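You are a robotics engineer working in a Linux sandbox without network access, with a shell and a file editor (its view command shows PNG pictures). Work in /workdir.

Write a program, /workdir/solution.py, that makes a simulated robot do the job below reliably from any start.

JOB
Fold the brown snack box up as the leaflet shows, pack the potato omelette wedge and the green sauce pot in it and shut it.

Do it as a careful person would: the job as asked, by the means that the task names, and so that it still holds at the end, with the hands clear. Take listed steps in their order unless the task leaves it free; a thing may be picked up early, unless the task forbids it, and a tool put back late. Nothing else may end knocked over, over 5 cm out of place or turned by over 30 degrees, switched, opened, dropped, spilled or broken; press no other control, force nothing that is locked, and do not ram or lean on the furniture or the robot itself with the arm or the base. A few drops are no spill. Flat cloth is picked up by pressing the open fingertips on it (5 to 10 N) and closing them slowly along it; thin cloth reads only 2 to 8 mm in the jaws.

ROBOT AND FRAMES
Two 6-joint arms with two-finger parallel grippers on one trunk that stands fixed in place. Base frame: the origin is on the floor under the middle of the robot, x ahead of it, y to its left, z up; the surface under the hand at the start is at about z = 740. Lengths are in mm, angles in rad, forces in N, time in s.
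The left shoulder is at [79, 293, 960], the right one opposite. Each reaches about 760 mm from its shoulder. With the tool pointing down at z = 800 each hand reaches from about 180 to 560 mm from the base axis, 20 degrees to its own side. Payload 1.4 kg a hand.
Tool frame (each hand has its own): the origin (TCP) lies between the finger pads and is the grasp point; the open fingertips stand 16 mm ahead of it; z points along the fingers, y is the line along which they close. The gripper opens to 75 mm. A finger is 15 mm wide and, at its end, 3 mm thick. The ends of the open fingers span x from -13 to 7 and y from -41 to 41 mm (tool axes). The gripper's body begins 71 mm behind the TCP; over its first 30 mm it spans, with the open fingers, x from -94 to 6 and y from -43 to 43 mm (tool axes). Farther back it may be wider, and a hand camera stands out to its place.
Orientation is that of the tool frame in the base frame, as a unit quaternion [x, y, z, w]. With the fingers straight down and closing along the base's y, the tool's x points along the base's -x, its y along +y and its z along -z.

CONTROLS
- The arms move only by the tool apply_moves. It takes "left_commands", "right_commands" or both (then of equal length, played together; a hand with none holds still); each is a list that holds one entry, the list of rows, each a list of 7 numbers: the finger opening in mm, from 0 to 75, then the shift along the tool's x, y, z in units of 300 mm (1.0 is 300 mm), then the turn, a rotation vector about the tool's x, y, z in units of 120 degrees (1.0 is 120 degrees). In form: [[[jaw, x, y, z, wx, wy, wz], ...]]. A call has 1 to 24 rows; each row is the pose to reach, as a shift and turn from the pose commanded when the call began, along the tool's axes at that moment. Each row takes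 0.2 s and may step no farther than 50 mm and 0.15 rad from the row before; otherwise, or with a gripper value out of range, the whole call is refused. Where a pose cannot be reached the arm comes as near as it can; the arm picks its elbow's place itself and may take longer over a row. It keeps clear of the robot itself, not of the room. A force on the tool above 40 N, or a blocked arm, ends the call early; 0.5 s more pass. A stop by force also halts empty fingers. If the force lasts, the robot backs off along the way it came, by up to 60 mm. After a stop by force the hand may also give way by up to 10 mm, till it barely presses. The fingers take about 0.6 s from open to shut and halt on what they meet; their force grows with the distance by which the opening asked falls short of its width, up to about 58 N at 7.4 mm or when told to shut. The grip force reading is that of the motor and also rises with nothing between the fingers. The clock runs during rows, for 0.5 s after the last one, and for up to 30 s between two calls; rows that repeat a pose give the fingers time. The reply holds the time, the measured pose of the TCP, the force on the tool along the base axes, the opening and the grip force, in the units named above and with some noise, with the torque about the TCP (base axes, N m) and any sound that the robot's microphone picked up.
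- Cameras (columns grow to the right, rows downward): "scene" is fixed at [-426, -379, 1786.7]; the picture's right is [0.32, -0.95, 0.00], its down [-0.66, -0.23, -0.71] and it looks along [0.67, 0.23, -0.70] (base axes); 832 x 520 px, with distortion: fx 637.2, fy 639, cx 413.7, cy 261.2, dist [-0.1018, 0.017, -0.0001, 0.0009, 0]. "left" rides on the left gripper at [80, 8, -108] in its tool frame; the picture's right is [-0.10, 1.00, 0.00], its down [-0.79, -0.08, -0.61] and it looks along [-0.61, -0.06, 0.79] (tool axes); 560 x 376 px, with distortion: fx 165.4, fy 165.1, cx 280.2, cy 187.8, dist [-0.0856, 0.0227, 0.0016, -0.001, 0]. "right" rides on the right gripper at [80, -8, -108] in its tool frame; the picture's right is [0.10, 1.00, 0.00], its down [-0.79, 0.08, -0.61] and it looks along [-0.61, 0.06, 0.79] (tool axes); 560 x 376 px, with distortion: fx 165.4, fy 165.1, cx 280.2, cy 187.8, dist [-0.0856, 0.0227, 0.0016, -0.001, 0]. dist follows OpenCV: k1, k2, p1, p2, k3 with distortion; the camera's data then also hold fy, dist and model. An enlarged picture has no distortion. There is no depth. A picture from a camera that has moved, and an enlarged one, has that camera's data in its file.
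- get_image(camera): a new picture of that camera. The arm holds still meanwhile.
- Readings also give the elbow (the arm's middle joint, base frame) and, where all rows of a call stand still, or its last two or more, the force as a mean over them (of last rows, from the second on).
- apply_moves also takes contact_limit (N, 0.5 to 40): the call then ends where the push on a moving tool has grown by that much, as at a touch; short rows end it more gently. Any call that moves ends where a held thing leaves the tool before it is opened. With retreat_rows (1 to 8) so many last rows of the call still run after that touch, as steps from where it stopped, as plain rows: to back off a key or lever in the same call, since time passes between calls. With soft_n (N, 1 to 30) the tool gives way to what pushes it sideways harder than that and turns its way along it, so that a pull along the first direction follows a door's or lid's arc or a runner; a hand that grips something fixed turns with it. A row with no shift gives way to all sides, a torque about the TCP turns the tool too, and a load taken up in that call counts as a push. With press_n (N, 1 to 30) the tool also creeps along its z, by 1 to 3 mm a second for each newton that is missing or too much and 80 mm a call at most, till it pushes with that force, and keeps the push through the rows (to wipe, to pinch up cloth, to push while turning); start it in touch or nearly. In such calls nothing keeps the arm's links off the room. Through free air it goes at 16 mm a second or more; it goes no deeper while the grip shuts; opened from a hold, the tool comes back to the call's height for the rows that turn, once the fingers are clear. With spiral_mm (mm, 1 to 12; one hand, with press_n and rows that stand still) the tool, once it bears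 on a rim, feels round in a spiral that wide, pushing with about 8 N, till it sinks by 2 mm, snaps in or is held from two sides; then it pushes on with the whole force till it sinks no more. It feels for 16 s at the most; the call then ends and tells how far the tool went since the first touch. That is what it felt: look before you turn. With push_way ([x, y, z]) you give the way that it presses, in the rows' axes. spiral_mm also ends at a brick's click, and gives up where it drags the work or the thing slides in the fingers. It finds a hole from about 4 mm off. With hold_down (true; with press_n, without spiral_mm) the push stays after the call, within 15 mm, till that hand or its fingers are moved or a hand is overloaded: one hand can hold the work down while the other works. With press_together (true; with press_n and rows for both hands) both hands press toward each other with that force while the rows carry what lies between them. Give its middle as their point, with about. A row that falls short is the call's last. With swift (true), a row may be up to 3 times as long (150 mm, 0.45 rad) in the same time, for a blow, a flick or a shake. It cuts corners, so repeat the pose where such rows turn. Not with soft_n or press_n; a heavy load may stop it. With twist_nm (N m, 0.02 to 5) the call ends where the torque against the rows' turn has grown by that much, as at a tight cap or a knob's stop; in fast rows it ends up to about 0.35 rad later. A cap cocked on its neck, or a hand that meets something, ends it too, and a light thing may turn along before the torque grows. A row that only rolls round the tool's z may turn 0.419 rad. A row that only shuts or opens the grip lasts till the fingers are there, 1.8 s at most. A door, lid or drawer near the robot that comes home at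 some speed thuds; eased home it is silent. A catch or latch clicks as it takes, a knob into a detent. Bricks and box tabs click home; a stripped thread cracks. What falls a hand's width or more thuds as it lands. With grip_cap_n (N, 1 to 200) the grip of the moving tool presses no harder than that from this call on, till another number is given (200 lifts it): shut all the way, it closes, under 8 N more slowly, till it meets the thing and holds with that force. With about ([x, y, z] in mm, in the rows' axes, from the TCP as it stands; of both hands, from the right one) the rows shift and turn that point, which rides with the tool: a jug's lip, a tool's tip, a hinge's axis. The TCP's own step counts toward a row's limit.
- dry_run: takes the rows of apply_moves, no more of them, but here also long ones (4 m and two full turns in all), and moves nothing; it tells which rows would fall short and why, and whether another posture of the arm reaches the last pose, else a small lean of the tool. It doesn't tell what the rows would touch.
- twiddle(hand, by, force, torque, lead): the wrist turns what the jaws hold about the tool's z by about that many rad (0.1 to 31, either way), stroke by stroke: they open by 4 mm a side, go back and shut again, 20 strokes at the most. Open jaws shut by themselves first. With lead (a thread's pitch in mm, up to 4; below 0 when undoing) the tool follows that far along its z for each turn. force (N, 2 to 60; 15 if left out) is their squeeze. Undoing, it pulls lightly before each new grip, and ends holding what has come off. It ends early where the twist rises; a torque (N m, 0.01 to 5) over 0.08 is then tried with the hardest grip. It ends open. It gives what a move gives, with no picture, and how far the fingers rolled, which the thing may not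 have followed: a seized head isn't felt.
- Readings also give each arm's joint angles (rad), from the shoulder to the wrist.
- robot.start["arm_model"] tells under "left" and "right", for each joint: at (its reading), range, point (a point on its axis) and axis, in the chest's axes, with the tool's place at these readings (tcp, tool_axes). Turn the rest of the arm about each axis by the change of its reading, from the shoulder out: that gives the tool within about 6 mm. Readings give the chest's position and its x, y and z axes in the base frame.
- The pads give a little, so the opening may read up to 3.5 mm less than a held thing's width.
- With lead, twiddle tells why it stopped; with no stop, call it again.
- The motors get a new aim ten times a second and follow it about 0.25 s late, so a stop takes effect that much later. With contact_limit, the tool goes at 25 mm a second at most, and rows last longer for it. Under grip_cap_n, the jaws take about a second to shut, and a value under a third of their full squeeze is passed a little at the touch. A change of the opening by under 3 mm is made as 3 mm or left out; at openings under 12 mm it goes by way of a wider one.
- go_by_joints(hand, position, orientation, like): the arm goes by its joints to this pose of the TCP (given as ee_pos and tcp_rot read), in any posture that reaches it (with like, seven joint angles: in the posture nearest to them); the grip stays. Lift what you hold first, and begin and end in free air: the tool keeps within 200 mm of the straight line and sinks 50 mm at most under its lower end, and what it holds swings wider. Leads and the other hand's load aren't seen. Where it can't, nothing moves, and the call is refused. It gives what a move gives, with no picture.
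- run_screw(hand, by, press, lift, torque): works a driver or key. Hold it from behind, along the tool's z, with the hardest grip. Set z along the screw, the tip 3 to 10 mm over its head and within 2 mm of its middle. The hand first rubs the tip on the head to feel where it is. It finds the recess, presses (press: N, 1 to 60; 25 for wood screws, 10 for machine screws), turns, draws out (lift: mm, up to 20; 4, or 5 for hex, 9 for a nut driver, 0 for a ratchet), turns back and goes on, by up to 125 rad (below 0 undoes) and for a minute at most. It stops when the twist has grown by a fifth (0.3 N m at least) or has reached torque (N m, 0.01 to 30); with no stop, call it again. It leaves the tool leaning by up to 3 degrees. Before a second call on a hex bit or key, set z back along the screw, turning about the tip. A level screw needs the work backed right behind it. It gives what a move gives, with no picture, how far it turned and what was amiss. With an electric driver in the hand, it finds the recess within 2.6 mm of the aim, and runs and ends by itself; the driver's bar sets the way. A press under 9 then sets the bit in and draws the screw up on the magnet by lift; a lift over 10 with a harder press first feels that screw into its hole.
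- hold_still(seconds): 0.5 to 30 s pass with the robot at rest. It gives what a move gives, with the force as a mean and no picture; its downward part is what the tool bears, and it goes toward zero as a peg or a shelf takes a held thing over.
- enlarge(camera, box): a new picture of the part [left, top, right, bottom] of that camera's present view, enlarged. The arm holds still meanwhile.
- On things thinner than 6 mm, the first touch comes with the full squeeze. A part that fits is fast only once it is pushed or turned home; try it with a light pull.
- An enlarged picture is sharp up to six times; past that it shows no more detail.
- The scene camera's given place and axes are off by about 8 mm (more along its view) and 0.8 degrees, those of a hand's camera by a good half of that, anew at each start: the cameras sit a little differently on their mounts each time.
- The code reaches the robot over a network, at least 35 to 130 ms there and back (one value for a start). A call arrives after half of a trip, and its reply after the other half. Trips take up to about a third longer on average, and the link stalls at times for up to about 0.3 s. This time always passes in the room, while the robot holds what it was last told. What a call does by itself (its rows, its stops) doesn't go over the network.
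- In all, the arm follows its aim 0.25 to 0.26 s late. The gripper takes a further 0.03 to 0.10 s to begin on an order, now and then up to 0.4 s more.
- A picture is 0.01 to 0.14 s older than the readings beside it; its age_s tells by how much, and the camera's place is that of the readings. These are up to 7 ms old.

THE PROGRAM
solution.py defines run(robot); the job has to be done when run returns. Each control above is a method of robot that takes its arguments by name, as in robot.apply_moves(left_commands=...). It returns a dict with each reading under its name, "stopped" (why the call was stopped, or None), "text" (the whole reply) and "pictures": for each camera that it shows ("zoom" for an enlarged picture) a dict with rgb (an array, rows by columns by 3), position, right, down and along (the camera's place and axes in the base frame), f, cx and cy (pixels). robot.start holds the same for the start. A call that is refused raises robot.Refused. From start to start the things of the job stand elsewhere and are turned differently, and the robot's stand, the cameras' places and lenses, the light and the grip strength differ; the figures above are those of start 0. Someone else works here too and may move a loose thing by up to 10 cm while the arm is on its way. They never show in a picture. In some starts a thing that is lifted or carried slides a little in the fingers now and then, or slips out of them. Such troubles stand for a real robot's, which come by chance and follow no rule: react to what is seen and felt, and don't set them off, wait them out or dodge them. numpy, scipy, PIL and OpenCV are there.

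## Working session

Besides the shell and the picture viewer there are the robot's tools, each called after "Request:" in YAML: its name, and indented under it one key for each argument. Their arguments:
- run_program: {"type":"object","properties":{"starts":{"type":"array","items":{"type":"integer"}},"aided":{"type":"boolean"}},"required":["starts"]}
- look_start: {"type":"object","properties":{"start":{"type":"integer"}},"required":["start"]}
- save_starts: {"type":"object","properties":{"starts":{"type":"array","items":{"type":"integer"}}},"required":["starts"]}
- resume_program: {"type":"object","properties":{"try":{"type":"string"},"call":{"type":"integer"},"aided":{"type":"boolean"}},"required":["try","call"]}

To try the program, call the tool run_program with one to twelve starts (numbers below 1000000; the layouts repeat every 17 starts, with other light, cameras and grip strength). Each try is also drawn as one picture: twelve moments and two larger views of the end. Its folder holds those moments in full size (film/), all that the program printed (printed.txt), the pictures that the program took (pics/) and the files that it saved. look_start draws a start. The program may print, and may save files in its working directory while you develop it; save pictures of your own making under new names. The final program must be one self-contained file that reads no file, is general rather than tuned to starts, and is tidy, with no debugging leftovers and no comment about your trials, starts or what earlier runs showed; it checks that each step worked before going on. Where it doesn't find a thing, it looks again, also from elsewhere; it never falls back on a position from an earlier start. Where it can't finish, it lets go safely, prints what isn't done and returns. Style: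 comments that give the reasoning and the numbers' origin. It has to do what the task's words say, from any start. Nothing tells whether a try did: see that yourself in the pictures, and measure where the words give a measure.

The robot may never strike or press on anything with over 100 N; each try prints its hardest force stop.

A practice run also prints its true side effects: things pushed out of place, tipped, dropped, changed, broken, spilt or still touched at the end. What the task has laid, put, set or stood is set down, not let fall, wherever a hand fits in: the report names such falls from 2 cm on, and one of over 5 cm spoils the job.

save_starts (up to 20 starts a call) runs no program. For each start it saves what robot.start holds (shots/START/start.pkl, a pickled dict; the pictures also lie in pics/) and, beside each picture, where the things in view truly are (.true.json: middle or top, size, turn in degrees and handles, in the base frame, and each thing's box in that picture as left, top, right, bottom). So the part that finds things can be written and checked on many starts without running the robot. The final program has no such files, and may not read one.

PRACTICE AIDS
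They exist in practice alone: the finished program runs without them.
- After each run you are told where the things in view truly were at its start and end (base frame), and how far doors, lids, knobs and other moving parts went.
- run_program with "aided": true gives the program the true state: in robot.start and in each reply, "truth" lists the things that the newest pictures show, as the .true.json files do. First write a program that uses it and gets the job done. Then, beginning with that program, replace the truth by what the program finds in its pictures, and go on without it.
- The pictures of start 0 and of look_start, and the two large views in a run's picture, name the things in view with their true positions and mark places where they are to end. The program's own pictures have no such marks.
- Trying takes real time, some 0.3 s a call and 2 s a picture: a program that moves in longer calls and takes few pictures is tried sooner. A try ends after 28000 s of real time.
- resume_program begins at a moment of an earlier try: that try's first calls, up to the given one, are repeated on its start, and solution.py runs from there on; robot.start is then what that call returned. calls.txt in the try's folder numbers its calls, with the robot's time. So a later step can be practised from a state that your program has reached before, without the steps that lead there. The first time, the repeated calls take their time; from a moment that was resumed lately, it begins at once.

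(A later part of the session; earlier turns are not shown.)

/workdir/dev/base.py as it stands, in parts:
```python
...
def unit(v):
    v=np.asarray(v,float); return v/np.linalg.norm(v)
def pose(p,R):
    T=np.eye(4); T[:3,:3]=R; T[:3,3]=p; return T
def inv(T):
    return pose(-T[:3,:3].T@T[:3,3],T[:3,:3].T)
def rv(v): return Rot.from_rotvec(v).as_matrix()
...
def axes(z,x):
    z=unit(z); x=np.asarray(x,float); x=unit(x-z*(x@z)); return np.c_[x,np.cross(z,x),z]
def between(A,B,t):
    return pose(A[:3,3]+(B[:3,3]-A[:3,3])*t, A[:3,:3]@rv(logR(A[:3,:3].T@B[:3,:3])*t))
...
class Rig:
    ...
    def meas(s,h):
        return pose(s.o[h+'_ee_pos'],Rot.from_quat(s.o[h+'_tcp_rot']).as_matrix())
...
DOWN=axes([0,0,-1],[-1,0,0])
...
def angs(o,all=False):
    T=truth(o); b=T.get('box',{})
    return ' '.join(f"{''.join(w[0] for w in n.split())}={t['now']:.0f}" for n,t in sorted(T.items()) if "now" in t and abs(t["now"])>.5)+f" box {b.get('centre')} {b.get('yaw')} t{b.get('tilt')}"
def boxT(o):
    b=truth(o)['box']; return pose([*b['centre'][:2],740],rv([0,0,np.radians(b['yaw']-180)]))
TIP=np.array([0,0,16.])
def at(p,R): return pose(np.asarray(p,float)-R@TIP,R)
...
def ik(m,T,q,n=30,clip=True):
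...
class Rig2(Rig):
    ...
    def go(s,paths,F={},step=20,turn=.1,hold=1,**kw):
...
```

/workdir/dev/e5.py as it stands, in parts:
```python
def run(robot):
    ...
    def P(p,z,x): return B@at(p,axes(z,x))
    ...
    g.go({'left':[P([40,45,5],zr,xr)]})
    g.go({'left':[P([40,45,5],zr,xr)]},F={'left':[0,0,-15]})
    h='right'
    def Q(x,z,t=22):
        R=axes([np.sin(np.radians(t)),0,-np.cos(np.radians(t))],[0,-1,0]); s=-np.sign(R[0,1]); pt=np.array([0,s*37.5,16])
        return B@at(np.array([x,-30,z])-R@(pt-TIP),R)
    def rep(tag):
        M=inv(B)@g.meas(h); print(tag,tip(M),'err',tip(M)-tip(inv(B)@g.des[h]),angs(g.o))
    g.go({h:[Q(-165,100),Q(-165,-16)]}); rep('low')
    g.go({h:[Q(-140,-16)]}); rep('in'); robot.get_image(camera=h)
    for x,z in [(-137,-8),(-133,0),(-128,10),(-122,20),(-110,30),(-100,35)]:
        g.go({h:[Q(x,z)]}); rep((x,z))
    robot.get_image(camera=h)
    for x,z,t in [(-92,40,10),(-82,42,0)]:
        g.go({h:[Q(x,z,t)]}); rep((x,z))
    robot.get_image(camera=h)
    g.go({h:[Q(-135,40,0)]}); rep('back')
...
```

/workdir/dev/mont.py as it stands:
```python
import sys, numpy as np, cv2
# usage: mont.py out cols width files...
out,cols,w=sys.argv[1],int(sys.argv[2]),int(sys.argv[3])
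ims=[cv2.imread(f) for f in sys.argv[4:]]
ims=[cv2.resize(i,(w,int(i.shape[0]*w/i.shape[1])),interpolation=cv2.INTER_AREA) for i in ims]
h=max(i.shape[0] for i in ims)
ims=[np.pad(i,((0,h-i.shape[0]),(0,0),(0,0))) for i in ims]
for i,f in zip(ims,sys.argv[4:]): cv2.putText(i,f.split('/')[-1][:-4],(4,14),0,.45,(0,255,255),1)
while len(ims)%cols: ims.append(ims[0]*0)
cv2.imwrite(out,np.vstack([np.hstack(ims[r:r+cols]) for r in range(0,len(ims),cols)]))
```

```bash
cd /workdir/dev; python3 - <<'E'
s=open('e5.py').read()
a=s.index("    g.go({h:[Q(-165,100)")
s=s[:a]+'''    g.go({h:[Q(-165,100),Q(-165,-16),Q(-140,-16),Q(-133,0),Q(-122,20),Q(-110,30),Q(-100,35),Q(-92,40,10)]}); rep('up')
    g.go({h:[Q(-135,40,10),Q(-150,60,0)]}); rep('back')
    Rv=axes([0,0,-1],[0,-1,0])
    def A(th,r=48,o=5):
        a=np.radians(th); return B@at([-81-r*np.cos(a)-o*np.sin(a),-30,1+r*np.sin(a)-o*np.cos(a)],Rv)
    g.go({h:[B@at([-155,-30,40],Rv),B@at([-155,-30,10],Rv)]},jaw={h:0})
    g.go({h:[B@at([-125,-30,18],Rv),B@at([-105,-30,35],Rv),A(90)]}); rep('90')
    for top in [120,150,175]:
        g.go({h:[A(t) for t in range(90,top+1,10)]+[A(top)]}); rep(top)
        robot.get_image(camera=h)
        if top==175:
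            g.go({h:[A(top)]},F={h:[0,0,-8]}); rep('press')
        g.go({h:[A(t) for t in range(top,69,-10)]+[B@at([-135,-30,35],Rv)]}); rep('back')
    for i in range(2):
        g.o=robot.hold_still(seconds=10); rep('wait')
    g.go({h:[A(t) for t in range(80,176,10)]+[A(175)]}); g.go({h:[A(175)]},F={h:[0,0,-8]}); rep('again')
    g.o=robot.hold_still(seconds=20); rep('held')
    g.go({h:[A(t) for t in range(175,69,-10)]+[B@at([-135,-30,35],Rv)]}); rep('back')
    robot.get_image(camera=h)
    g.go({h:[B@at([-135,-30,130],Rv)],'left':[P([40,45,130],zr,xr)]})
    # shape pictures
    Rl=axes([-.0,-.79,.61-1.22],[0,-1,1]); Rl=axes([0,-.79,-.61],[0,-.61,.79])
    g.go({h:[pose([400,-130,900],DOWN)],'left':[pose([420,90,835],Rl)]})
    for R,j in [(DOWN,0),(axes([0,0,-1],[0,-1,0]),0),(axes([0,0,-1],[0,-1,0]),75)]:
        g.go({h:[pose([400,-130,900],R)]},jaw={h:j},hold=4)
        o=robot.get_image(camera='left'); p=o['pictures']['left']
        c=np.array([p['right'],p['down'],p['along']])@(g.meas(h)[:3,3]+[0,0,60]-p['position']); u=p['f']*c[:2]/c[2]+[p['cx'],p['cy']]
        o=robot.enlarge(camera='left',box=[int(u[0]-130),max(0,int(u[1]-90)),int(u[0]+130),int(u[1]+90)])
        pickle.dump(o,open(f'shape{j}_{int(abs(R[0,0]))}.pkl','wb'))
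'''
open('e6.py','w').write(s)
E
cat base.py e6.py > ../solution.py
```

```text
(no output)
```

Request:
run_program:
  starts: [8]
  aided: true

```text
start 8: the program crashed; ended at 102 s after 32 calls; force stops 0; side effects: none; picture: runs/010_start8/film.png
truly, at the start (base frame, mm): brown snack box middle [432.0, -111.0, 741.0], turned 177.0 degrees; potato omelette wedge middle [556.0, 153.0, 752.0], turned -171.0 degrees; brown snack box inside top [432.0, -112.0, 742.0], turned 177.0 degrees; green sauce pot middle [393.0, 127.0, 752.0], turned 123.0 degrees; brown snack box right side wall middle [320.0, -105.0, 741.0], turned to -0.0 degrees (shut 90.0, open 0.0); brown snack box right ear middle [325.0, -16.0, 741.0], turned to -0.0 degrees (shut 90.0, open 0.0); brown snack box back wall middle [427.0, -204.0, 741.0], turned to -0.0 degrees (shut 90.0, open 0.0); raw quail middle [420.0, 678.0, 771.0], turned -87.0 degrees; brown snack box front wall middle [437.0, -18.0, 741.0], turned to -0.0 degrees (shut 90.0, open 0.0); brown snack box wall top middle [438.0, 16.0, 741.0], turned to -0.0 degrees (shut 90.0, open 0.0); brown snack box inner wall middle [440.0, 49.0, 741.0], turned to -0.0 degrees (shut 90.0, open 0.0); brown snack box lid middle [422.0, -293.0, 741.0], turned to -0.0 degrees (shut 90.0, open 0.0); brown snack box left side wall middle [544.0, -116.0, 741.0], turned to -0.0 degrees (shut 90.0, open 0.0); wooden spit handle middle [530.0, 670.0, 753.0], turned -90.0 degrees; brown snack box left ear middle [548.0, -27.0, 741.0], turned to -0.0 degrees (shut 90.0, open 0.0); brown snack box lid flap middle [418.0, -378.0, 741.0], turned to 0.0 degrees (shut 90.0, open 0.0)
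truly, at the end (base frame, mm): brown snack box middle [433.0, -113.0, 741.0], turned 178.0 degrees; potato omelette wedge middle [556.0, 153.0, 752.0], turned -171.0 degrees; brown snack box inside top [433.0, -114.0, 742.0], turned 178.0 degrees; green sauce pot middle [393.0, 127.0, 752.0], turned 123.0 degrees; brown snack box inner wall middle [438.0, 47.0, 741.0], turned to -0.0 degrees (shut 90.0, open 0.0); brown snack box wall top middle [437.0, 14.0, 741.0], turned to -0.0 degrees (shut 90.0, open 0.0); brown snack box right side wall middle [357.0, -110.0, 772.0], turned to 99.0 degrees (shut 90.0, open 0.0); brown snack box front wall middle [436.0, -19.0, 741.0], turned to 0.0 degrees (shut 90.0, open 0.0); brown snack box right ear middle [338.0, -30.0, 775.0], turned to -47.0 degrees (shut 90.0, open 0.0); brown snack box back wall middle [430.0, -206.0, 741.0], turned to -0.0 degrees (shut 90.0, open 0.0); brown snack box left ear middle [547.0, -27.0, 741.0], turned to 0.0 degrees (shut 90.0, open 0.0); brown snack box left side wall middle [545.0, -116.0, 741.0], turned to 0.0 degrees (shut 90.0, open 0.0); brown snack box lid middle [427.0, -295.0, 741.0], turned to 0.0 degrees (shut 90.0, open 0.0); brown snack box lid flap middle [425.0, -380.0, 741.0], turned to 0.0 degrees (shut 90.0, open 0.0)
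truly, parts that move: brown snack box right side wall turns from 90 (shut) to 0 (open) degrees: -0 at the start, -0 to 165.1 on the way, 99 at the end; brown snack box right ear turns from 90 (shut) to 0 (open) degrees: -0 at the start, -82 to -0 on the way, -47 at the end; brown snack box back wall turns from 90 (shut) to 0 (open) degrees: -0 at the start, -0 to -0 on the way, -0 at the end; brown snack box front wall turns from 90 (shut) to 0 (open) degrees: -0 at the start, -0 to -0 on the way, 0 at the end; brown snack box wall top turns from 90 (shut) to 0 (open) degrees: -0 at the start, -0 to -0 on the way, -0 at the end; brown snack box inner wall turns from 90 (shut) to 0 (open) degrees: -0 at the start, -0 to -0 on the way, -0 at the end; brown snack box lid turns from 90 (shut) to 0 (open) degrees: -0 at the start, -0 to -0 on the way, 0 at the end; brown snack box left side wall turns from 90 (shut) to 0 (open) degrees: -0 at the start, -0 to -0 on the way, 0 at the end
up [-67.7 -34.1  44.4] err [-12.6  -4.1  -2.1] rsw=60 box [434.0, -113.0, 741.0] 178.0 t0
back [-112.7  -30.3   60.4] err [-0.2 -0.3  0.4] rsw=27 box [434.0, -113.0, 741.0] 178.0 t0
90 [-94.5 -28.3  47.9] err [-8.5  1.7 -1.1] rsw=77 box [434.0, -113.0, 741.0] 178.0 t0
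120 [-68.9 -28.5  45.7] err [-7.6  1.5  0.6] rsw=102 box [434.0, -113.0, 741.0] 178.0 t0
back [-137.5  -28.3   34.1] err [-2.5  1.7 -0.9] rsw=52 box [434.0, -113.0, 741.0] 178.0 t0
150 [-47.1 -29.2  29.6] err [-5.2  0.8  0.3] rsw=137 box [434.0, -113.0, 741.0] 178.0 t0
back [-138.8  -28.9   32.4] err [-3.8  1.1 -2.6] rsw=71 box [434.0, -113.0, 741.0] 178.0 t0
175 [-39.1 -30.6  22.3] err [-5.5 -0.6 12.1] re=-26 rsw=150 box [434.0, -113.0, 741.0] 178.0 t0
press [-35.8 -30.2  12.3] err [-2.2 -0.2  2.1] re=-72 rsw=164 box [434.0, -113.0, 741.0] 178.0 t0
back [-136.8  -30.3   32.1] err [-1.8 -0.3 -2.9] re=-34 rsw=86 box [434.0, -113.0, 741.0] 178.0 t0
wait [-137.3  -30.4   32.1] err [-2.3 -0.4 -2.9] re=-34 rsw=86 box [434.0, -113.0, 741.0] 178.0 t0
wait [-137.6  -30.3   32.1] err [-2.6 -0.3 -2.9] re=-34 rsw=86 box [434.0, -113.0, 741.0] 178.0 t0
again [-33.6 -29.3  12.4] err [0.1 0.7 2.2] re=-75 rsw=164 box [434.0, -113.0, 741.0] 178.0 t0
held [-33.4 -29.4  11.4] err [0.2 0.6 1.2] re=-82 rsw=165 box [434.0, -113.0, 741.0] 178.0 t0
back [-136.1  -29.4   35.7] err [-1.1  0.6  0.7] re=-47 rsw=99 box [434.0, -113.0, 741.0] 178.0 t0
Traceback (most recent call last):
  File "solution.py", line 160, in run
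    o=robot.enlarge(camera='left',box=[int(u[0]-130),max(0,int(u[1]-90)),int(u[0]+130),int(u[1]+90)])
Refused: -375 is not a number from 0 to 376
```

```bash
cd /workdir/dev; cat > e7.py <<'E'
def run(robot):
    g=Rig2(robot); B=boxT(robot.start); Rb=B[:3,:3]; h='right'
    def P(p,z,x): return B@at(p,axes(z,x))
    g.go({'right':[pose([300,-250,950],DOWN)],'left':[pose([330,250,950],DOWN)]},jaw={'left':0,'right':0})
    zl,xl=[0.7,0,-1],[0,-1,0]
    g.go({'left':[P([-50,0,100],zl,xl),P([-50,0,40],zl,xl)]})
    robot.get_image(camera='scene')
    g.go({'left':[P([-50,0,2],zl,xl)]})
    g.go({'left':[P([-50,0,2],zl,xl)]},F={'left':[0,0,-22]})
    def trial(name,t,fl,step=20):
        R=axes([-np.sin(np.radians(t)),0,-np.cos(np.radians(t))],[-1,0,0]); pt=np.array([5,0,16.]); off=R@(pt-TIP)
        def Q(x,z): return B@at(np.array([x,0,z])-off,R)
        def rep(tag):
            M=inv(B)@g.meas(h); print(' ',name,tag,M[:3,3]+M[:3,:3]@pt,angs(g.o)[:-3]); return M[:3,3]+M[:3,:3]@pt
        g.go({h:[Q(153,50),Q(153,15)]})
        g.go({h:[Q(153,-3)]},step=4); p=rep('down')
        z=p[2]
        g.go({h:[Q(130,z-1.5)]},F={h:[0,0,-.5]},step=3); p=rep('slide')
        g.go({h:[Q(p[0],z)]},F={h:Rb@[-fl,0,-2]},hold=2); p=rep('push')
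        robot.enlarge(camera='left',box=[180,60,380,200])
        g.go({h:[Q(p[0]-1,z+12)]},F={h:Rb@[-fl,0,0]},step=step); rep('lift')
        g.go({h:[Q(175,30),Q(175,50)]}); rep('away')
    trial('x0 2N',0,2); trial('x-12 2N',-12,2); trial('x-5 6N',-5,6);  trial('x-5 3N slow',-5,3,1.5)
E
cat base.py e7.py > ../solution.py
```

```text
(no output)
```

Request:
run_program:
  starts: [1]
  aided: true

```text
start 1: the program ran to its end; ended at 55 s after 33 calls; force stops 0; side effects: none; picture: runs/011_start1/film.png
truly, at the start (base frame, mm): brown snack box middle [312.0, -105.0, 741.0], turned 111.0 degrees; potato omelette wedge middle [568.0, 39.0, 752.0], turned 44.0 degrees; brown snack box inside top [311.0, -106.0, 742.0], turned 111.0 degrees; green sauce pot middle [449.0, 63.0, 752.0], turned -67.0 degrees; brown snack box left side wall middle [353.0, -210.0, 741.0], turned to -0.0 degrees (shut 90.0, open 0.0); brown snack box left ear middle [436.0, -177.0, 741.0], turned to -0.0 degrees (shut 90.0, open 0.0); brown snack box back wall middle [226.0, -139.0, 741.0], turned to -0.0 degrees (shut 90.0, open 0.0); brown snack box front wall middle [399.0, -71.0, 741.0], turned to -0.0 degrees (shut 90.0, open 0.0); brown snack box wall top middle [430.0, -59.0, 741.0], turned to -0.0 degrees (shut 90.0, open 0.0); brown snack box inner wall middle [461.0, -48.0, 741.0], turned to -0.0 degrees (shut 90.0, open 0.0); leaflet middle [477.0, -430.0, 873.0], turned -138.0 degrees; brown snack box lid middle [142.0, -171.0, 741.0], turned to -0.0 degrees (shut 90.0, open 0.0); brown snack box right side wall middle [272.0, -1.0, 741.0], turned to -0.0 degrees (shut 90.0, open 0.0); brown snack box right ear middle [355.0, 31.0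, 741.0], turned to -0.0 degrees (shut 90.0, open 0.0)
truly, at the end (base frame, mm): brown snack box middle [298.0, -79.0, 741.0], turned 106.0 degrees; potato omelette wedge middle [568.0, 39.0, 752.0], turned 44.0 degrees; brown snack box inside top [297.0, -79.0, 742.0], turned 106.0 degrees; green sauce pot middle [449.0, 65.0, 752.0], turned -64.0 degrees; brown snack box right side wall middle [267.0, 29.0, 741.0], turned to 0.0 degrees (shut 90.0, open 0.0); brown snack box back wall middle [209.0, -105.0, 741.0], turned to -0.0 degrees (shut 90.0, open 0.0); brown snack box front wall middle [388.0, -53.0, 741.0], turned to -0.0 degrees (shut 90.0, open 0.0); brown snack box left side wall middle [329.0, -187.0, 741.0], turned to -0.0 degrees (shut 90.0, open 0.0); brown snack box right ear middle [352.0, 53.0, 741.0], turned to 0.0 degrees (shut 90.0, open 0.0); brown snack box left ear middle [415.0, -162.0, 741.0], turned to 0.0 degrees (shut 90.0, open 0.0); brown snack box wall top middle [420.0, -44.0, 741.0], turned to 0.0 degrees (shut 90.0, open 0.0); brown snack box inner wall middle [451.0, -35.0, 741.0], turned to 0.0 degrees (shut 90.0, open 0.0); leaflet middle [477.0, -430.0, 873.0], turned -138.0 degrees; brown snack box lid middle [123.0, -130.0, 741.0], turned to 0.0 degrees (shut 90.0, open 0.0)
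truly, parts that move: brown snack box left side wall turns from 90 (shut) to 0 (open) degrees: -0 at the start, -0 to -0 on the way, -0 at the end; brown snack box left ear turns from 90 (shut) to 0 (open) degrees: -0 at the start, -0 to -0 on the way, 0 at the end; brown snack box back wall turns from 90 (shut) to 0 (open) degrees: -0 at the start, -0 to -0 on the way, -0 at the end; brown snack box front wall turns from 90 (shut) to 0 (open) degrees: -0 at the start, -0 to -0 on the way, -0 at the end; brown snack box wall top turns from 90 (shut) to 0 (open) degrees: -0 at the start, -0 to -0 on the way, 0 at the end; brown snack box inner wall turns from 90 (shut) to 0 (open) degrees: -0 at the start, -0 to -0 on the way, 0 at the end; brown snack box lid turns from 90 (shut) to 0 (open) degrees: -0 at the start, -0 to -0 on the way, 0 at the end; brown snack box right side wall turns from 90 (shut) to 0 (open) degrees: -0 at the start, -0 to -0 on the way, 0 at the end
  x0 2N down [154.3  -1.   -0.3]  box [312.0, -105.0, 741.0] 111.0
  x0 2N slide [138.7   2.2   0.8]  box [310.0, -101.0, 741.0] 111.0
  x0 2N push [133.5  -3.3   0.9]  box [306.0, -95.0, 741.0] 111.0
  x0 2N lift [124.   -4.   11.2]  box [305.0, -94.0, 741.0] 111.0
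  x0 2N away [174.7   0.7  50. ]  box [305.0, -94.0, 741.0] 111.0
  x-12 2N down [152.   -1.1   0.7]  box [305.0, -94.0, 741.0] 111.0
  x-12 2N slide [145.4  -0.2   2.1]  box [305.0, -94.0, 741.0] 111.0
  x-12 2N push [138.3  -1.6   2.2]  box [305.0, -94.0, 741.0] 111.0
  x-12 2N lift [130.   -0.9  11. ]  box [305.0, -94.0, 741.0] 111.0
  x-12 2N away [173.7   0.6  48.4]  box [305.0, -94.0, 741.0] 111.0
  x-5 6N down [153.9  -1.7   0.1]  box [305.0, -94.0, 741.0] 111.0
  x-5 6N slide [147.4   0.1   1.4]  box [305.0, -94.0, 741.0] 111.0
  x-5 6N push [120.1 -10.9   0.5]  box [302.0, -84.0, 741.0] 108.0
  x-5 6N lift [92.7 -9.1 13.5]  box [298.0, -79.0, 741.0] 106.0
  x-5 6N away [173.8   1.4  49.9]  box [298.0, -79.0, 741.0] 106.0
  x-5 3N slow down [150.9  -1.1   0. ]  box [298.0, -79.0, 741.0] 106.0
  x-5 3N slow slide [134.4   2.1   1.5]  box [298.0, -79.0, 741.0] 106.0
  x-5 3N slow push [124.   -2.2   3.7]  box [298.0, -79.0, 741.0] 106.0
  x-5 3N slow lift [110.4  -4.9  11.9]  box [298.0, -79.0, 741.0] 106.0
  x-5 3N slow away [174.4   0.3  50.6]  box [298.0, -79.0, 741.0] 106.0
```

```bash
cd /workdir/runs/011_start1; python3 /workdir/dev/mont.py /workdir/pics/m.png 3 520 pics/*zoom.png film/03* film/08*
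```

```text
(no output)
```

View /workdir/pics/m.png

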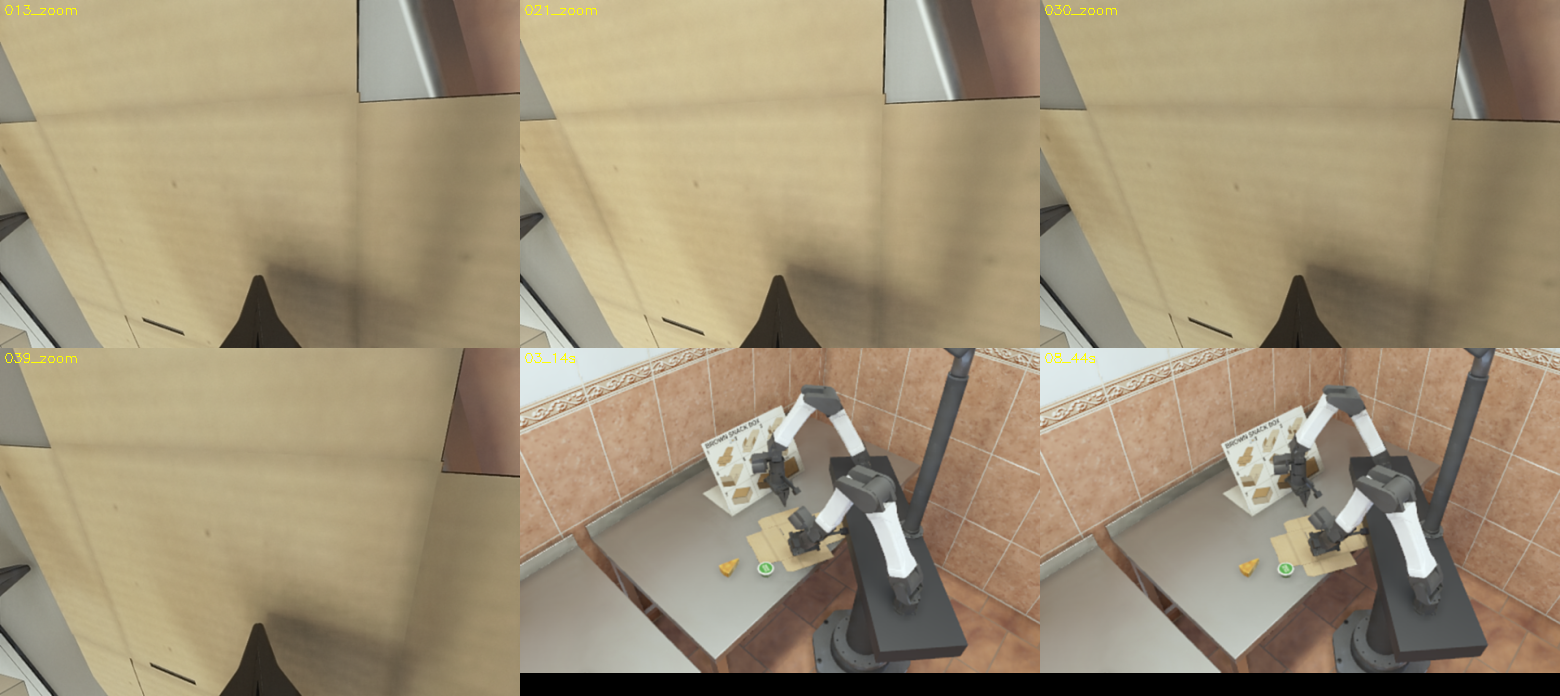

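```bash
cd /workdir/dev
cat > rect.py <<'E'
import json, numpy as np, cv2
p=json.load(open('../runs/002_start16/pics/006_zoom.json')); im=cv2.imread('../runs/002_start16/pics/006_zoom.png')
def rect(im,p,c,yaw,S=3.):
    a=np.radians(yaw-180); ex=np.array([np.cos(a),np.sin(a),0]); ey=np.array([-np.sin(a),np.cos(a),0])
    ys=np.arange(-320,220,1/S); xs=np.arange(-165,165,1/S)
    X=np.array([*c,741.7])+xs[:,None,None]*ex+ys[None,:,None]*ey
    cc=(X-p['position'])@np.array([p['right'],p['down'],p['along']]).T
    return cv2.remap(im,(p['f']*cc[...,0]/cc[...,2]+p['cx']).astype('f4'),(p['f']*cc[...,1]/cc[...,2]+p['cy']).astype('f4'),cv2.INTER_CUBIC),xs,ys
r,xs,ys=rect(im,p,(454,-51),164.6)
cv2.imwrite('../pics/m.png',r)
f=r.astype(float); m=((f[...,2]-f[...,0])/(f.sum(-1))>.06).astype('u1')
n,l=cv2.connectedComponents(m); m=(l==l[len(xs)//2,len(ys)//2]).astype('u1')
cs,_=cv2.findContours(m,cv2.RETR_LIST,cv2.CHAIN_APPROX_NONE)
for c in cs:
    if len(c)>80: print([(round(float(xs[b]),1),round(float(ys[a]),1)) for a,b in cv2.approxPolyDP(c,2.2,True)[:,0]])
E
python3 rect.py; python3 - <<'E'
import json,numpy as np
D={}
for i in range(17):
    T={}
    for cam in ['scene','left','right']:
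        for t in json.load(open(f'/workdir/shots/{i}/pics/000_{cam}.true.json'))['things']: T[t['name']]=t
    b=T['brown snack box']; 
    if 'brown snack box lid flap' not in T or 'brown snack box inner wall' not in T: continue
    d=np.array(T['brown snack box inner wall']['centre'][:2])-T['brown snack box lid flap']['centre'][:2]; ey=d/np.linalg.norm(d); ex=np.array([ey[1],-ey[0]])
    for n,t in T.items():
        if 'pivot' in t:
            for k in['pivot','centre']:
                v=np.array(t[k][:2])-b['centre'][:2]; D.setdefault((n[16:],k),[]).append([v@ex,v@ey,t[k][2]])
for k in sorted(D): print(k,np.mean(D[k],0).round(1),len(D[k]))
E
```

```text
[(40.7, 60.3), (42.0, 62.0), (75.0, 62.0), (76.0, 61.0), (75.3, 59.3), (47.7, 59.0), (41.7, 59.3)]
[(-48.7, 60.0), (-47.3, 62.3), (-13.3, 61.3), (-13.7, 59.3), (-47.3, 59.0)]
[(-47.0, -291.0), (23.7, -292.0), (28.0, -291.0), (32.0, -291.3), (33.3, -293.0), (34.7, -291.3), (75.0, -291.0), (86.3, -238.3), (90.0, -237.3), (91.3, -235.3), (91.0, -123.0), (92.0, -121.3), (94.3, -121.0), (95.0, -116.7), (95.0, -58.0), (96.7, -56.7), (155.0, -57.0), (157.3, -55.3), (157.0, -5.0), (158.0, 21.7), (157.3, 61.3), (155.7, 65.0), (156.0, 102.7), (145.7, 122.7), (96.3, 123.3), (96.3, 126.7), (93.0, 129.0), (90.7, 190.7), (89.0, 192.3), (76.7, 192.3), (73.7, 194.3), (53.0, 194.7), (44.0, 194.3), (40.7, 192.0), (-12.7, 192.0), (-15.7, 194.0), (-45.3, 194.0), (-50.0, 191.7), (-61.0, 191.7), (-62.0, 190.0), (-64.7, 129.3), (-66.0, 127.7), (-68.0, 127.3), (-68.3, 122.3), (-116.7, 122.3), (-118.3, 121.0), (-127.3, 102.7), (-127.3, 65.3), (-129.0, 62.3), (-129.3, -55.3), (-128.0, -56.3), (-120.3, -56.7), (-70.0, -56.3), (-68.0, -58.0), (-68.3, -119.7), (-64.7, -121.3), (-65.0, -234.3), (-64.3, -236.3), (-60.3, -238.0), (-49.7, -288.7)]
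('back wall', 'centre') [-1.00e-01 -9.34e+01  7.41e+02] 12
('back wall', 'pivot') [-2.00e-01 -6.21e+01  7.41e+02] 12
('front wall', 'centre') [-1.00e-01  9.34e+01  7.41e+02] 12
('front wall', 'pivot') [-2.00e-01  6.21e+01  7.41e+02] 12
('inner wall', 'centre') [-2.000e-01  1.597e+02  7.410e+02] 12
('inner wall', 'pivot') [ -0. 129. 741.] 12
('left ear', 'centre') [111.6  89.1 741. ] 12
('left ear', 'pivot') [112.4  59.6 741. ] 12
('left side wall', 'centre') [ 1.121e+02 -1.000e-01  7.410e+02] 12
('left side wall', 'pivot') [ 8.08e+01 -2.00e-01  7.41e+02] 12
('lid', 'centre') [-2.000e-01 -1.827e+02  7.410e+02] 12
('lid', 'pivot') [  -0. -124.  741.] 12
('lid flap', 'centre') [-2.000e-01 -2.678e+02  7.410e+02] 12
('lid flap', 'pivot') [-3.000e-01 -2.409e+02  7.410e+02] 12
('right ear', 'centre') [-111.8   88.9  741. ] 12
('right ear', 'pivot') [-112.7   59.8  741. ] 12
('right side wall', 'centre') [-1.122e+02  1.000e-01  7.410e+02] 12
('right side wall', 'pivot') [-8.10e+01  1.00e-01  7.41e+02] 12
('wall top', 'centre') [  0.  126.7 741. ] 12
('wall top', 'pivot') [ -0. 124. 741.] 12/workdir/dev/rect.py:11: RuntimeWarning: invalid value encountered in divide
  f=r.astype(float); m=((f[...,2]-f[...,0])/(f.sum(-1))>.06).astype('u1')
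```

View /workdir/pics/m.png

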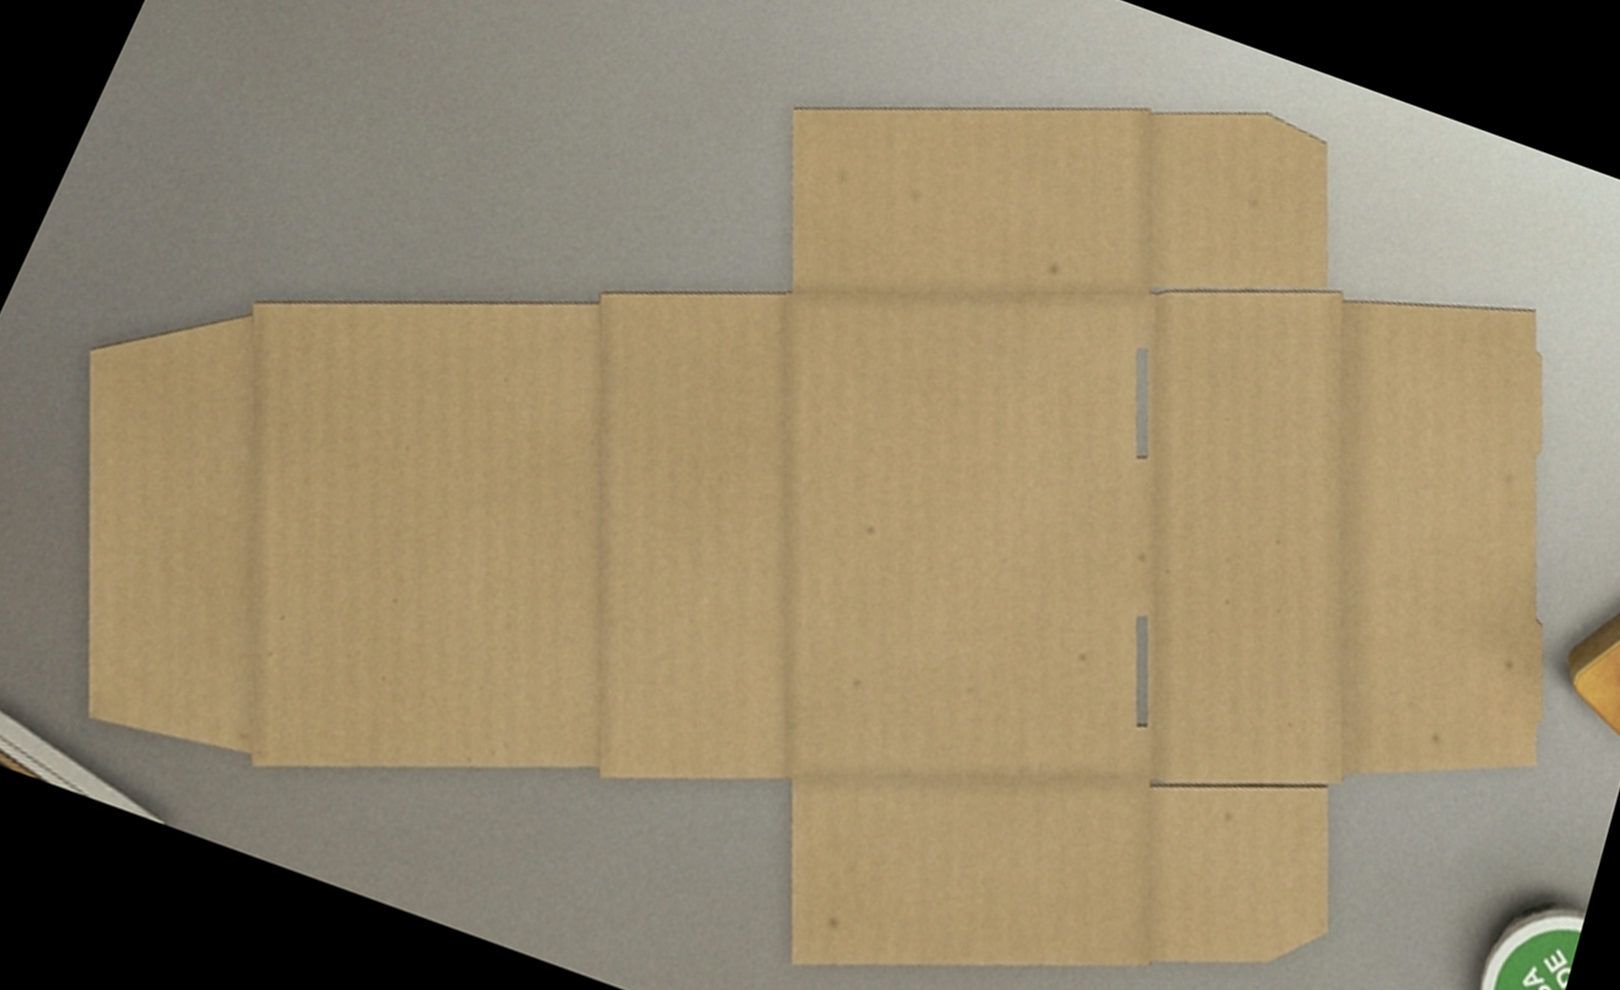

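```bash
cd /workdir/dev
cat > e8.py <<'E'
def run(robot):
    g=Rig2(robot); B=boxT(robot.start); rng=np.random.default_rng(1); D=[]
    park={'left':pose([250,480,1000],DOWN),'right':pose([200,-480,1050],DOWN)}
    g.go({h:[park[h]] for h in park})
    for h in ['left','right']:
        sh=np.array([60,300 if h=='left' else -300,0])
        for j in (75,0):
            g.go({h:[g.des[h]]},jaw={h:j},hold=4)
            o=robot.enlarge(camera=h,box=[190,130,370,250]); D.append(('tips',h,j,o))
        n=0; g.go({h:[pose([330,np.sign(sh[1])*150,950],DOWN)]})
        while n<20:
            p=(B@np.r_[rng.uniform(-130,110),rng.uniform(-120,130),rng.uniform(30,130),1])[:3]
            d=p-sh; a=np.arctan2(d[1],d[0]); out=np.array([np.cos(a),np.sin(a),0]); sd=np.array([-np.sin(a),np.cos(a),0])
            z=unit(out*rng.uniform(-.2,1.)+sd*rng.uniform(-.7,.7)+[0,0,-1]); r=rng.uniform(-1.7,1.7)
            T=at(p,axes(z,-out)@rv([0,0,r]))
            if (T@[-45,0,-220,1])[0]>480 and (T@[-45,0,-220,1])[1]<-150: continue
            q=g.q[h]; ok=True
            for t in np.linspace(0,1,8):
                W=between(g.des[h],T,t); q,e=ik(g.m[h],W,q)
                ok&=e<.1 and (W@[80,0,-108,1])[2]>790 and (W@[-94,0,-71,1])[2]>770 and (W@[80,0,-108,1])[0]>160 and (W@[-45,0,-230,1])[0]>190
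            if not ok: continue
            g.go({h:[T]},step=35,turn=.13,hold=2); n+=1
            o=robot.get_image(camera=h); D.append(('wide',h,g.sg[h].copy(),o))
            if n%5==0: o=robot.enlarge(camera=h,box=[130,20,430,220]); D.append(('zoom',h,g.sg[h].copy(),o))
        g.go({h:[pose([330,np.sign(sh[1])*200,1000],DOWN),park[h]]})
    D.append(('scene','scene',0,robot.get_image(camera='scene')))
    pickle.dump((robot.start,D),open('cal.pkl','wb'))
E
cat base.py e8.py > ../solution.py
```

```text
(no output)
```

Request:
run_program:
  starts: [8,16,4]
  aided: true

```text
start 8: the program ran to its end; ended at 160 s after 105 calls; force stops 0; side effects: none; picture: runs/012_start8/film.png
truly, at the start (base frame, mm): brown snack box middle [432.0, -111.0, 741.0], turned 177.0 degrees; potato omelette wedge middle [556.0, 153.0, 752.0], turned -171.0 degrees; brown snack box inside top [432.0, -112.0, 742.0], turned 177.0 degrees; green sauce pot middle [393.0, 127.0, 752.0], turned 123.0 degrees; brown snack box right side wall middle [320.0, -105.0, 741.0], turned to -0.0 degrees (shut 90.0, open 0.0); brown snack box right ear middle [325.0, -16.0, 741.0], turned to -0.0 degrees (shut 90.0, open 0.0); brown snack box back wall middle [427.0, -204.0, 741.0], turned to -0.0 degrees (shut 90.0, open 0.0); raw quail middle [420.0, 678.0, 771.0], turned -87.0 degrees; brown snack box front wall middle [437.0, -18.0, 741.0], turned to -0.0 degrees (shut 90.0, open 0.0); brown snack box wall top middle [438.0, 16.0, 741.0], turned to -0.0 degrees (shut 90.0, open 0.0); brown snack box inner wall middle [440.0, 49.0, 741.0], turned to -0.0 degrees (shut 90.0, open 0.0); brown snack box lid middle [422.0, -293.0, 741.0], turned to -0.0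 degrees (shut 90.0, open 0.0); brown snack box left side wall middle [544.0, -116.0, 741.0], turned to -0.0 degrees (shut 90.0, open 0.0); wooden spit handle middle [530.0, 670.0, 753.0], turned -90.0 degrees; brown snack box left ear middle [548.0, -27.0, 741.0], turned to -0.0 degrees (shut 90.0, open 0.0); brown snack box lid flap middle [418.0, -378.0, 741.0], turned to 0.0 degrees (shut 90.0, open 0.0)
truly, at the end (base frame, mm): brown snack box middle [432.0, -111.0, 741.0], turned 177.0 degrees; potato omelette wedge middle [556.0, 153.0, 752.0], turned -171.0 degrees; brown snack box inside top [432.0, -112.0, 742.0], turned 177.0 degrees; green sauce pot middle [393.0, 127.0, 752.0], turned 123.0 degrees; raw quail middle [420.0, 678.0, 771.0], turned -87.0 degrees; brown snack box lid flap middle [418.0, -378.0, 741.0], turned to 0.0 degrees (shut 90.0, open 0.0); wooden spit handle middle [530.0, 670.0, 753.0], turned -90.0 degrees; brown snack box lid middle [422.0, -293.0, 741.0], turned to -0.0 degrees (shut 90.0, open 0.0); raw quail middle [420.0, 804.0, 771.0], turned -95.0 degrees; steel quail tray middle [420.0, 805.0, 747.0], turned -90.0 degrees
truly, parts that move: brown snack box right side wall turns from 90 (shut) to 0 (open) degrees: -0 at the start, -0 to -0 on the way, -0 at the end; brown snack box right ear turns from 90 (shut) to 0 (open) degrees: -0 at the start, -0 to -0 on the way, -0 at the end; brown snack box back wall turns from 90 (shut) to 0 (open) degrees: -0 at the start, -0 to -0 on the way, -0 at the end; brown snack box front wall turns from 90 (shut) to 0 (open) degrees: -0 at the start, -0 to -0 on the way, -0 at the end; brown snack box wall top turns from 90 (shut) to 0 (open) degrees: -0 at the start, -0 to -0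 on the way, -0 at the end; brown snack box inner wall turns from 90 (shut) to 0 (open) degrees: -0 at the start, -0 to -0 on the way, -0 at the end; brown snack box lid turns from 90 (shut) to 0 (open) degrees: -0 at the start, -0 to -0 on the way, -0 at the end; brown snack box left side wall turns from 90 (shut) to 0 (open) degrees: -0 at the start, -0 to -0 on the way, -0 at the end
UNREACH right [ 200. -480. 1050.] 20 [-0.77, -0.02, 0.0, 1.56, 1.54, 1.57, -0.77]
UNREACH right [ 200. -480. 1050.] 20 [-0.77, -0.02, 0.0, 1.56, 1.54, 1.57, -0.77]
UNREACH right [ 200. -480. 1050.] 20 [-0.77, -0.02, 0.0, 1.56, 1.54, 1.57, -0.77]
UNREACH right [ 200. -480. 1050.] 20 [-0.77, -0.02, 0.0, 1.56, 1.54, 1.57, -0.77]

start 16: the program ran to its end; ended at 158 s after 105 calls; force stops 0; side effects: none; picture: runs/012_start16/film.png
truly, at the start (base frame, mm): brown snack box middle [454.0, -51.0, 741.0], turned 165.0 degrees; potato omelette wedge middle [543.0, 170.0, 752.0], turned -49.0 degrees; brown snack box inside top [454.0, -53.0, 742.0], turned 165.0 degrees; green sauce pot middle [644.0, 100.0, 752.0], turned -161.0 degrees; brown snack box lid flap middle [383.0, -310.0, 741.0], turned to 0.0 degrees (shut 90.0, open 0.0); leaflet middle [599.0, -357.0, 873.0], turned -139.0 degrees; brown snack box lid middle [406.0, -228.0, 741.0], turned to -0.0 degrees (shut 90.0, open 0.0); brown snack box back wall middle [429.0, -141.0, 741.0], turned to -0.0 degrees (shut 90.0, open 0.0)
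truly, at the end (base frame, mm): brown snack box middle [454.0, -51.0, 741.0], turned 165.0 degrees; potato omelette wedge middle [543.0, 170.0, 752.0], turned -49.0 degrees; brown snack box inside top [454.0, -53.0, 742.0], turned 165.0 degrees; green sauce pot middle [644.0, 100.0, 752.0], turned -161.0 degrees; brown snack box lid flap middle [383.0, -310.0, 741.0], turned to 0.0 degrees (shut 90.0, open 0.0); brown snack box lid middle [406.0, -228.0, 741.0], turned to -0.0 degrees (shut 90.0, open 0.0)
truly, parts that move: brown snack box lid flap turns from 90 (shut) to 0 (open) degrees: 0 at the start, 0 to 0 on the way, 0 at the end; brown snack box lid turns from 90 (shut) to 0 (open) degrees: -0 at the start, -0 to -0 on the way, -0 at the end; brown snack box back wall turns from 90 (shut) to 0 (open) degrees: -0 at the start, -0 to -0 on the way, -0 at the end; brown snack box right ear turns from 90 (shut) to 0 (open) degrees: -0 at the start, -0 to -0 on the way, -0 at the end; brown snack box right side wall turns from 90 (shut) to 0 (open) degrees: -0 at the start, -0 to -0 on the way, -0 at the end; brown snack box inner wall turns from 90 (shut) to 0 (open) degrees: -0 at the start, -0 to -0 on the way, -0 at the end; brown snack box wall top turns from 90 (shut) to 0 (open) degrees: -0 at the start, -0 to -0 on the way, -0 at the end; brown snack box front wall turns from 90 (shut) to 0 (open) degrees: -0 at the start, -0 to -0 on the way, -0 at the end
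UNREACH right [ 200. -480. 1050.] 20 [-0.77, -0.02, 0.0, 1.56, 1.54, 1.57, -0.77]
UNREACH right [ 200. -480. 1050.] 20 [-0.77, -0.02, 0.0, 1.56, 1.54, 1.57, -0.77]
UNREACH right [ 200. -480. 1050.] 20 [-0.77, -0.02, 0.0, 1.56, 1.54, 1.57, -0.77]
UNREACH right [ 200. -480. 1050.] 20 [-0.77, -0.02, 0.0, 1.56, 1.54, 1.57, -0.77]

start 4: the program ran to its end; ended at 180 s after 108 calls; force stops 0; side effects: none; picture: runs/012_start4/film.png
truly, at the start (base frame, mm): brown snack box middle [399.0, -251.0, 741.0], turned 132.0 degrees; potato omelette wedge middle [595.0, -5.0, 752.0], turned -109.0 degrees; brown snack box inside top [398.0, -251.0, 742.0], turned 132.0 degrees; green sauce pot middle [416.0, 73.0, 752.0], turned 107.0 degrees; brown snack box right side wall middle [325.0, -167.0, 741.0], turned to -0.0 degrees (shut 90.0, open 0.0); brown snack box back wall middle [330.0, -313.0, 741.0], turned to -0.0 degrees (shut 90.0, open 0.0); brown snack box lid middle [263.0, -372.0, 741.0], turned to -0.0 degrees (shut 90.0, open 0.0); brown snack box right ear middle [391.0, -108.0, 741.0], turned to -0.0 degrees (shut 90.0, open 0.0); brown snack box front wall middle [469.0, -188.0, 741.0], turned to -0.0 degrees (shut 90.0, open 0.0); brown snack box left side wall middle [474.0, -334.0, 741.0], turned to -0.0 degrees (shut 90.0, open 0.0); brown snack box wall top middle [494.0, -166.0, 741.0], turned to -0.0 degrees (shut 90.0, open 0.0); brown snack box inner wall middle [518.0, -144.0, 741.0], turned to -0.0 degrees (shut 90.0, open 0.0); brown snack box left ear middle [540.0, -275.0, 741.0], turned to -0.0 degrees (shut 90.0, open 0.0); brown snack box lid flap middle [200.0, -429.0, 741.0], turned to 0.0 degrees (shut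 90.0, open 0.0); leaflet middle [626.0, -415.0, 873.0], turned -136.0 degrees
truly, at the end (base frame, mm): brown snack box middle [399.0, -251.0, 741.0], turned 132.0 degrees; potato omelette wedge middle [595.0, -5.0, 752.0], turned -109.0 degrees; brown snack box inside top [398.0, -251.0, 742.0], turned 132.0 degrees; green sauce pot middle [416.0, 73.0, 752.0], turned 107.0 degrees; brown snack box lid flap middle [200.0, -429.0, 741.0], turned to 0.0 degrees (shut 90.0, open 0.0); brown snack box lid middle [263.0, -372.0, 741.0], turned to -0.0 degrees (shut 90.0, open 0.0); brown snack box back wall middle [330.0, -313.0, 741.0], turned to -0.0 degrees (shut 90.0, open 0.0); brown snack box left side wall middle [474.0, -334.0, 741.0], turned to -0.0 degrees (shut 90.0, open 0.0)
truly, parts that move: brown snack box right side wall turns from 90 (shut) to 0 (open) degrees: -0 at the start, -0 to -0 on the way, -0 at the end; brown snack box back wall turns from 90 (shut) to 0 (open) degrees: -0 at the start, -0 to -0 on the way, -0 at the end; brown snack box lid turns from 90 (shut) to 0 (open) degrees: -0 at the start, -0 to -0 on the way, -0 at the end; brown snack box right ear turns from 90 (shut) to 0 (open) degrees: -0 at the start, -0 to -0 on the way, -0 at the end; brown snack box front wall turns from 90 (shut) to 0 (open) degrees: -0 at the start, -0 to -0 on the way, -0 at the end; brown snack box left side wall turns from 90 (shut) to 0 (open) degrees: -0 at the start, -0 to -0 on the way, -0 at the end; brown snack box wall top turns from 90 (shut) to 0 (open) degrees: -0 at the start, -0 to -0 on the way, -0 at the end; brown snack box inner wall turns from 90 (shut) to 0 (open) degrees: -0 at the start, -0 to -0 on the way, -0 at the end
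UNREACH right [ 200. -480. 1050.] 20 [-0.77, -0.02, 0.0, 1.56, 1.54, 1.57, -0.77]
UNREACH right [ 200. -480. 1050.] 20 [-0.77, -0.02, 0.0, 1.56, 1.54, 1.57, -0.77]
UNREACH right [ 200. -480. 1050.] 20 [-0.77, -0.02, 0.0, 1.56, 1.54, 1.57, -0.77]
UNREACH right [ 200. -480. 1050.] 20 [-0.77, -0.02, 0.0, 1.56, 1.54, 1.57, -0.77]
```

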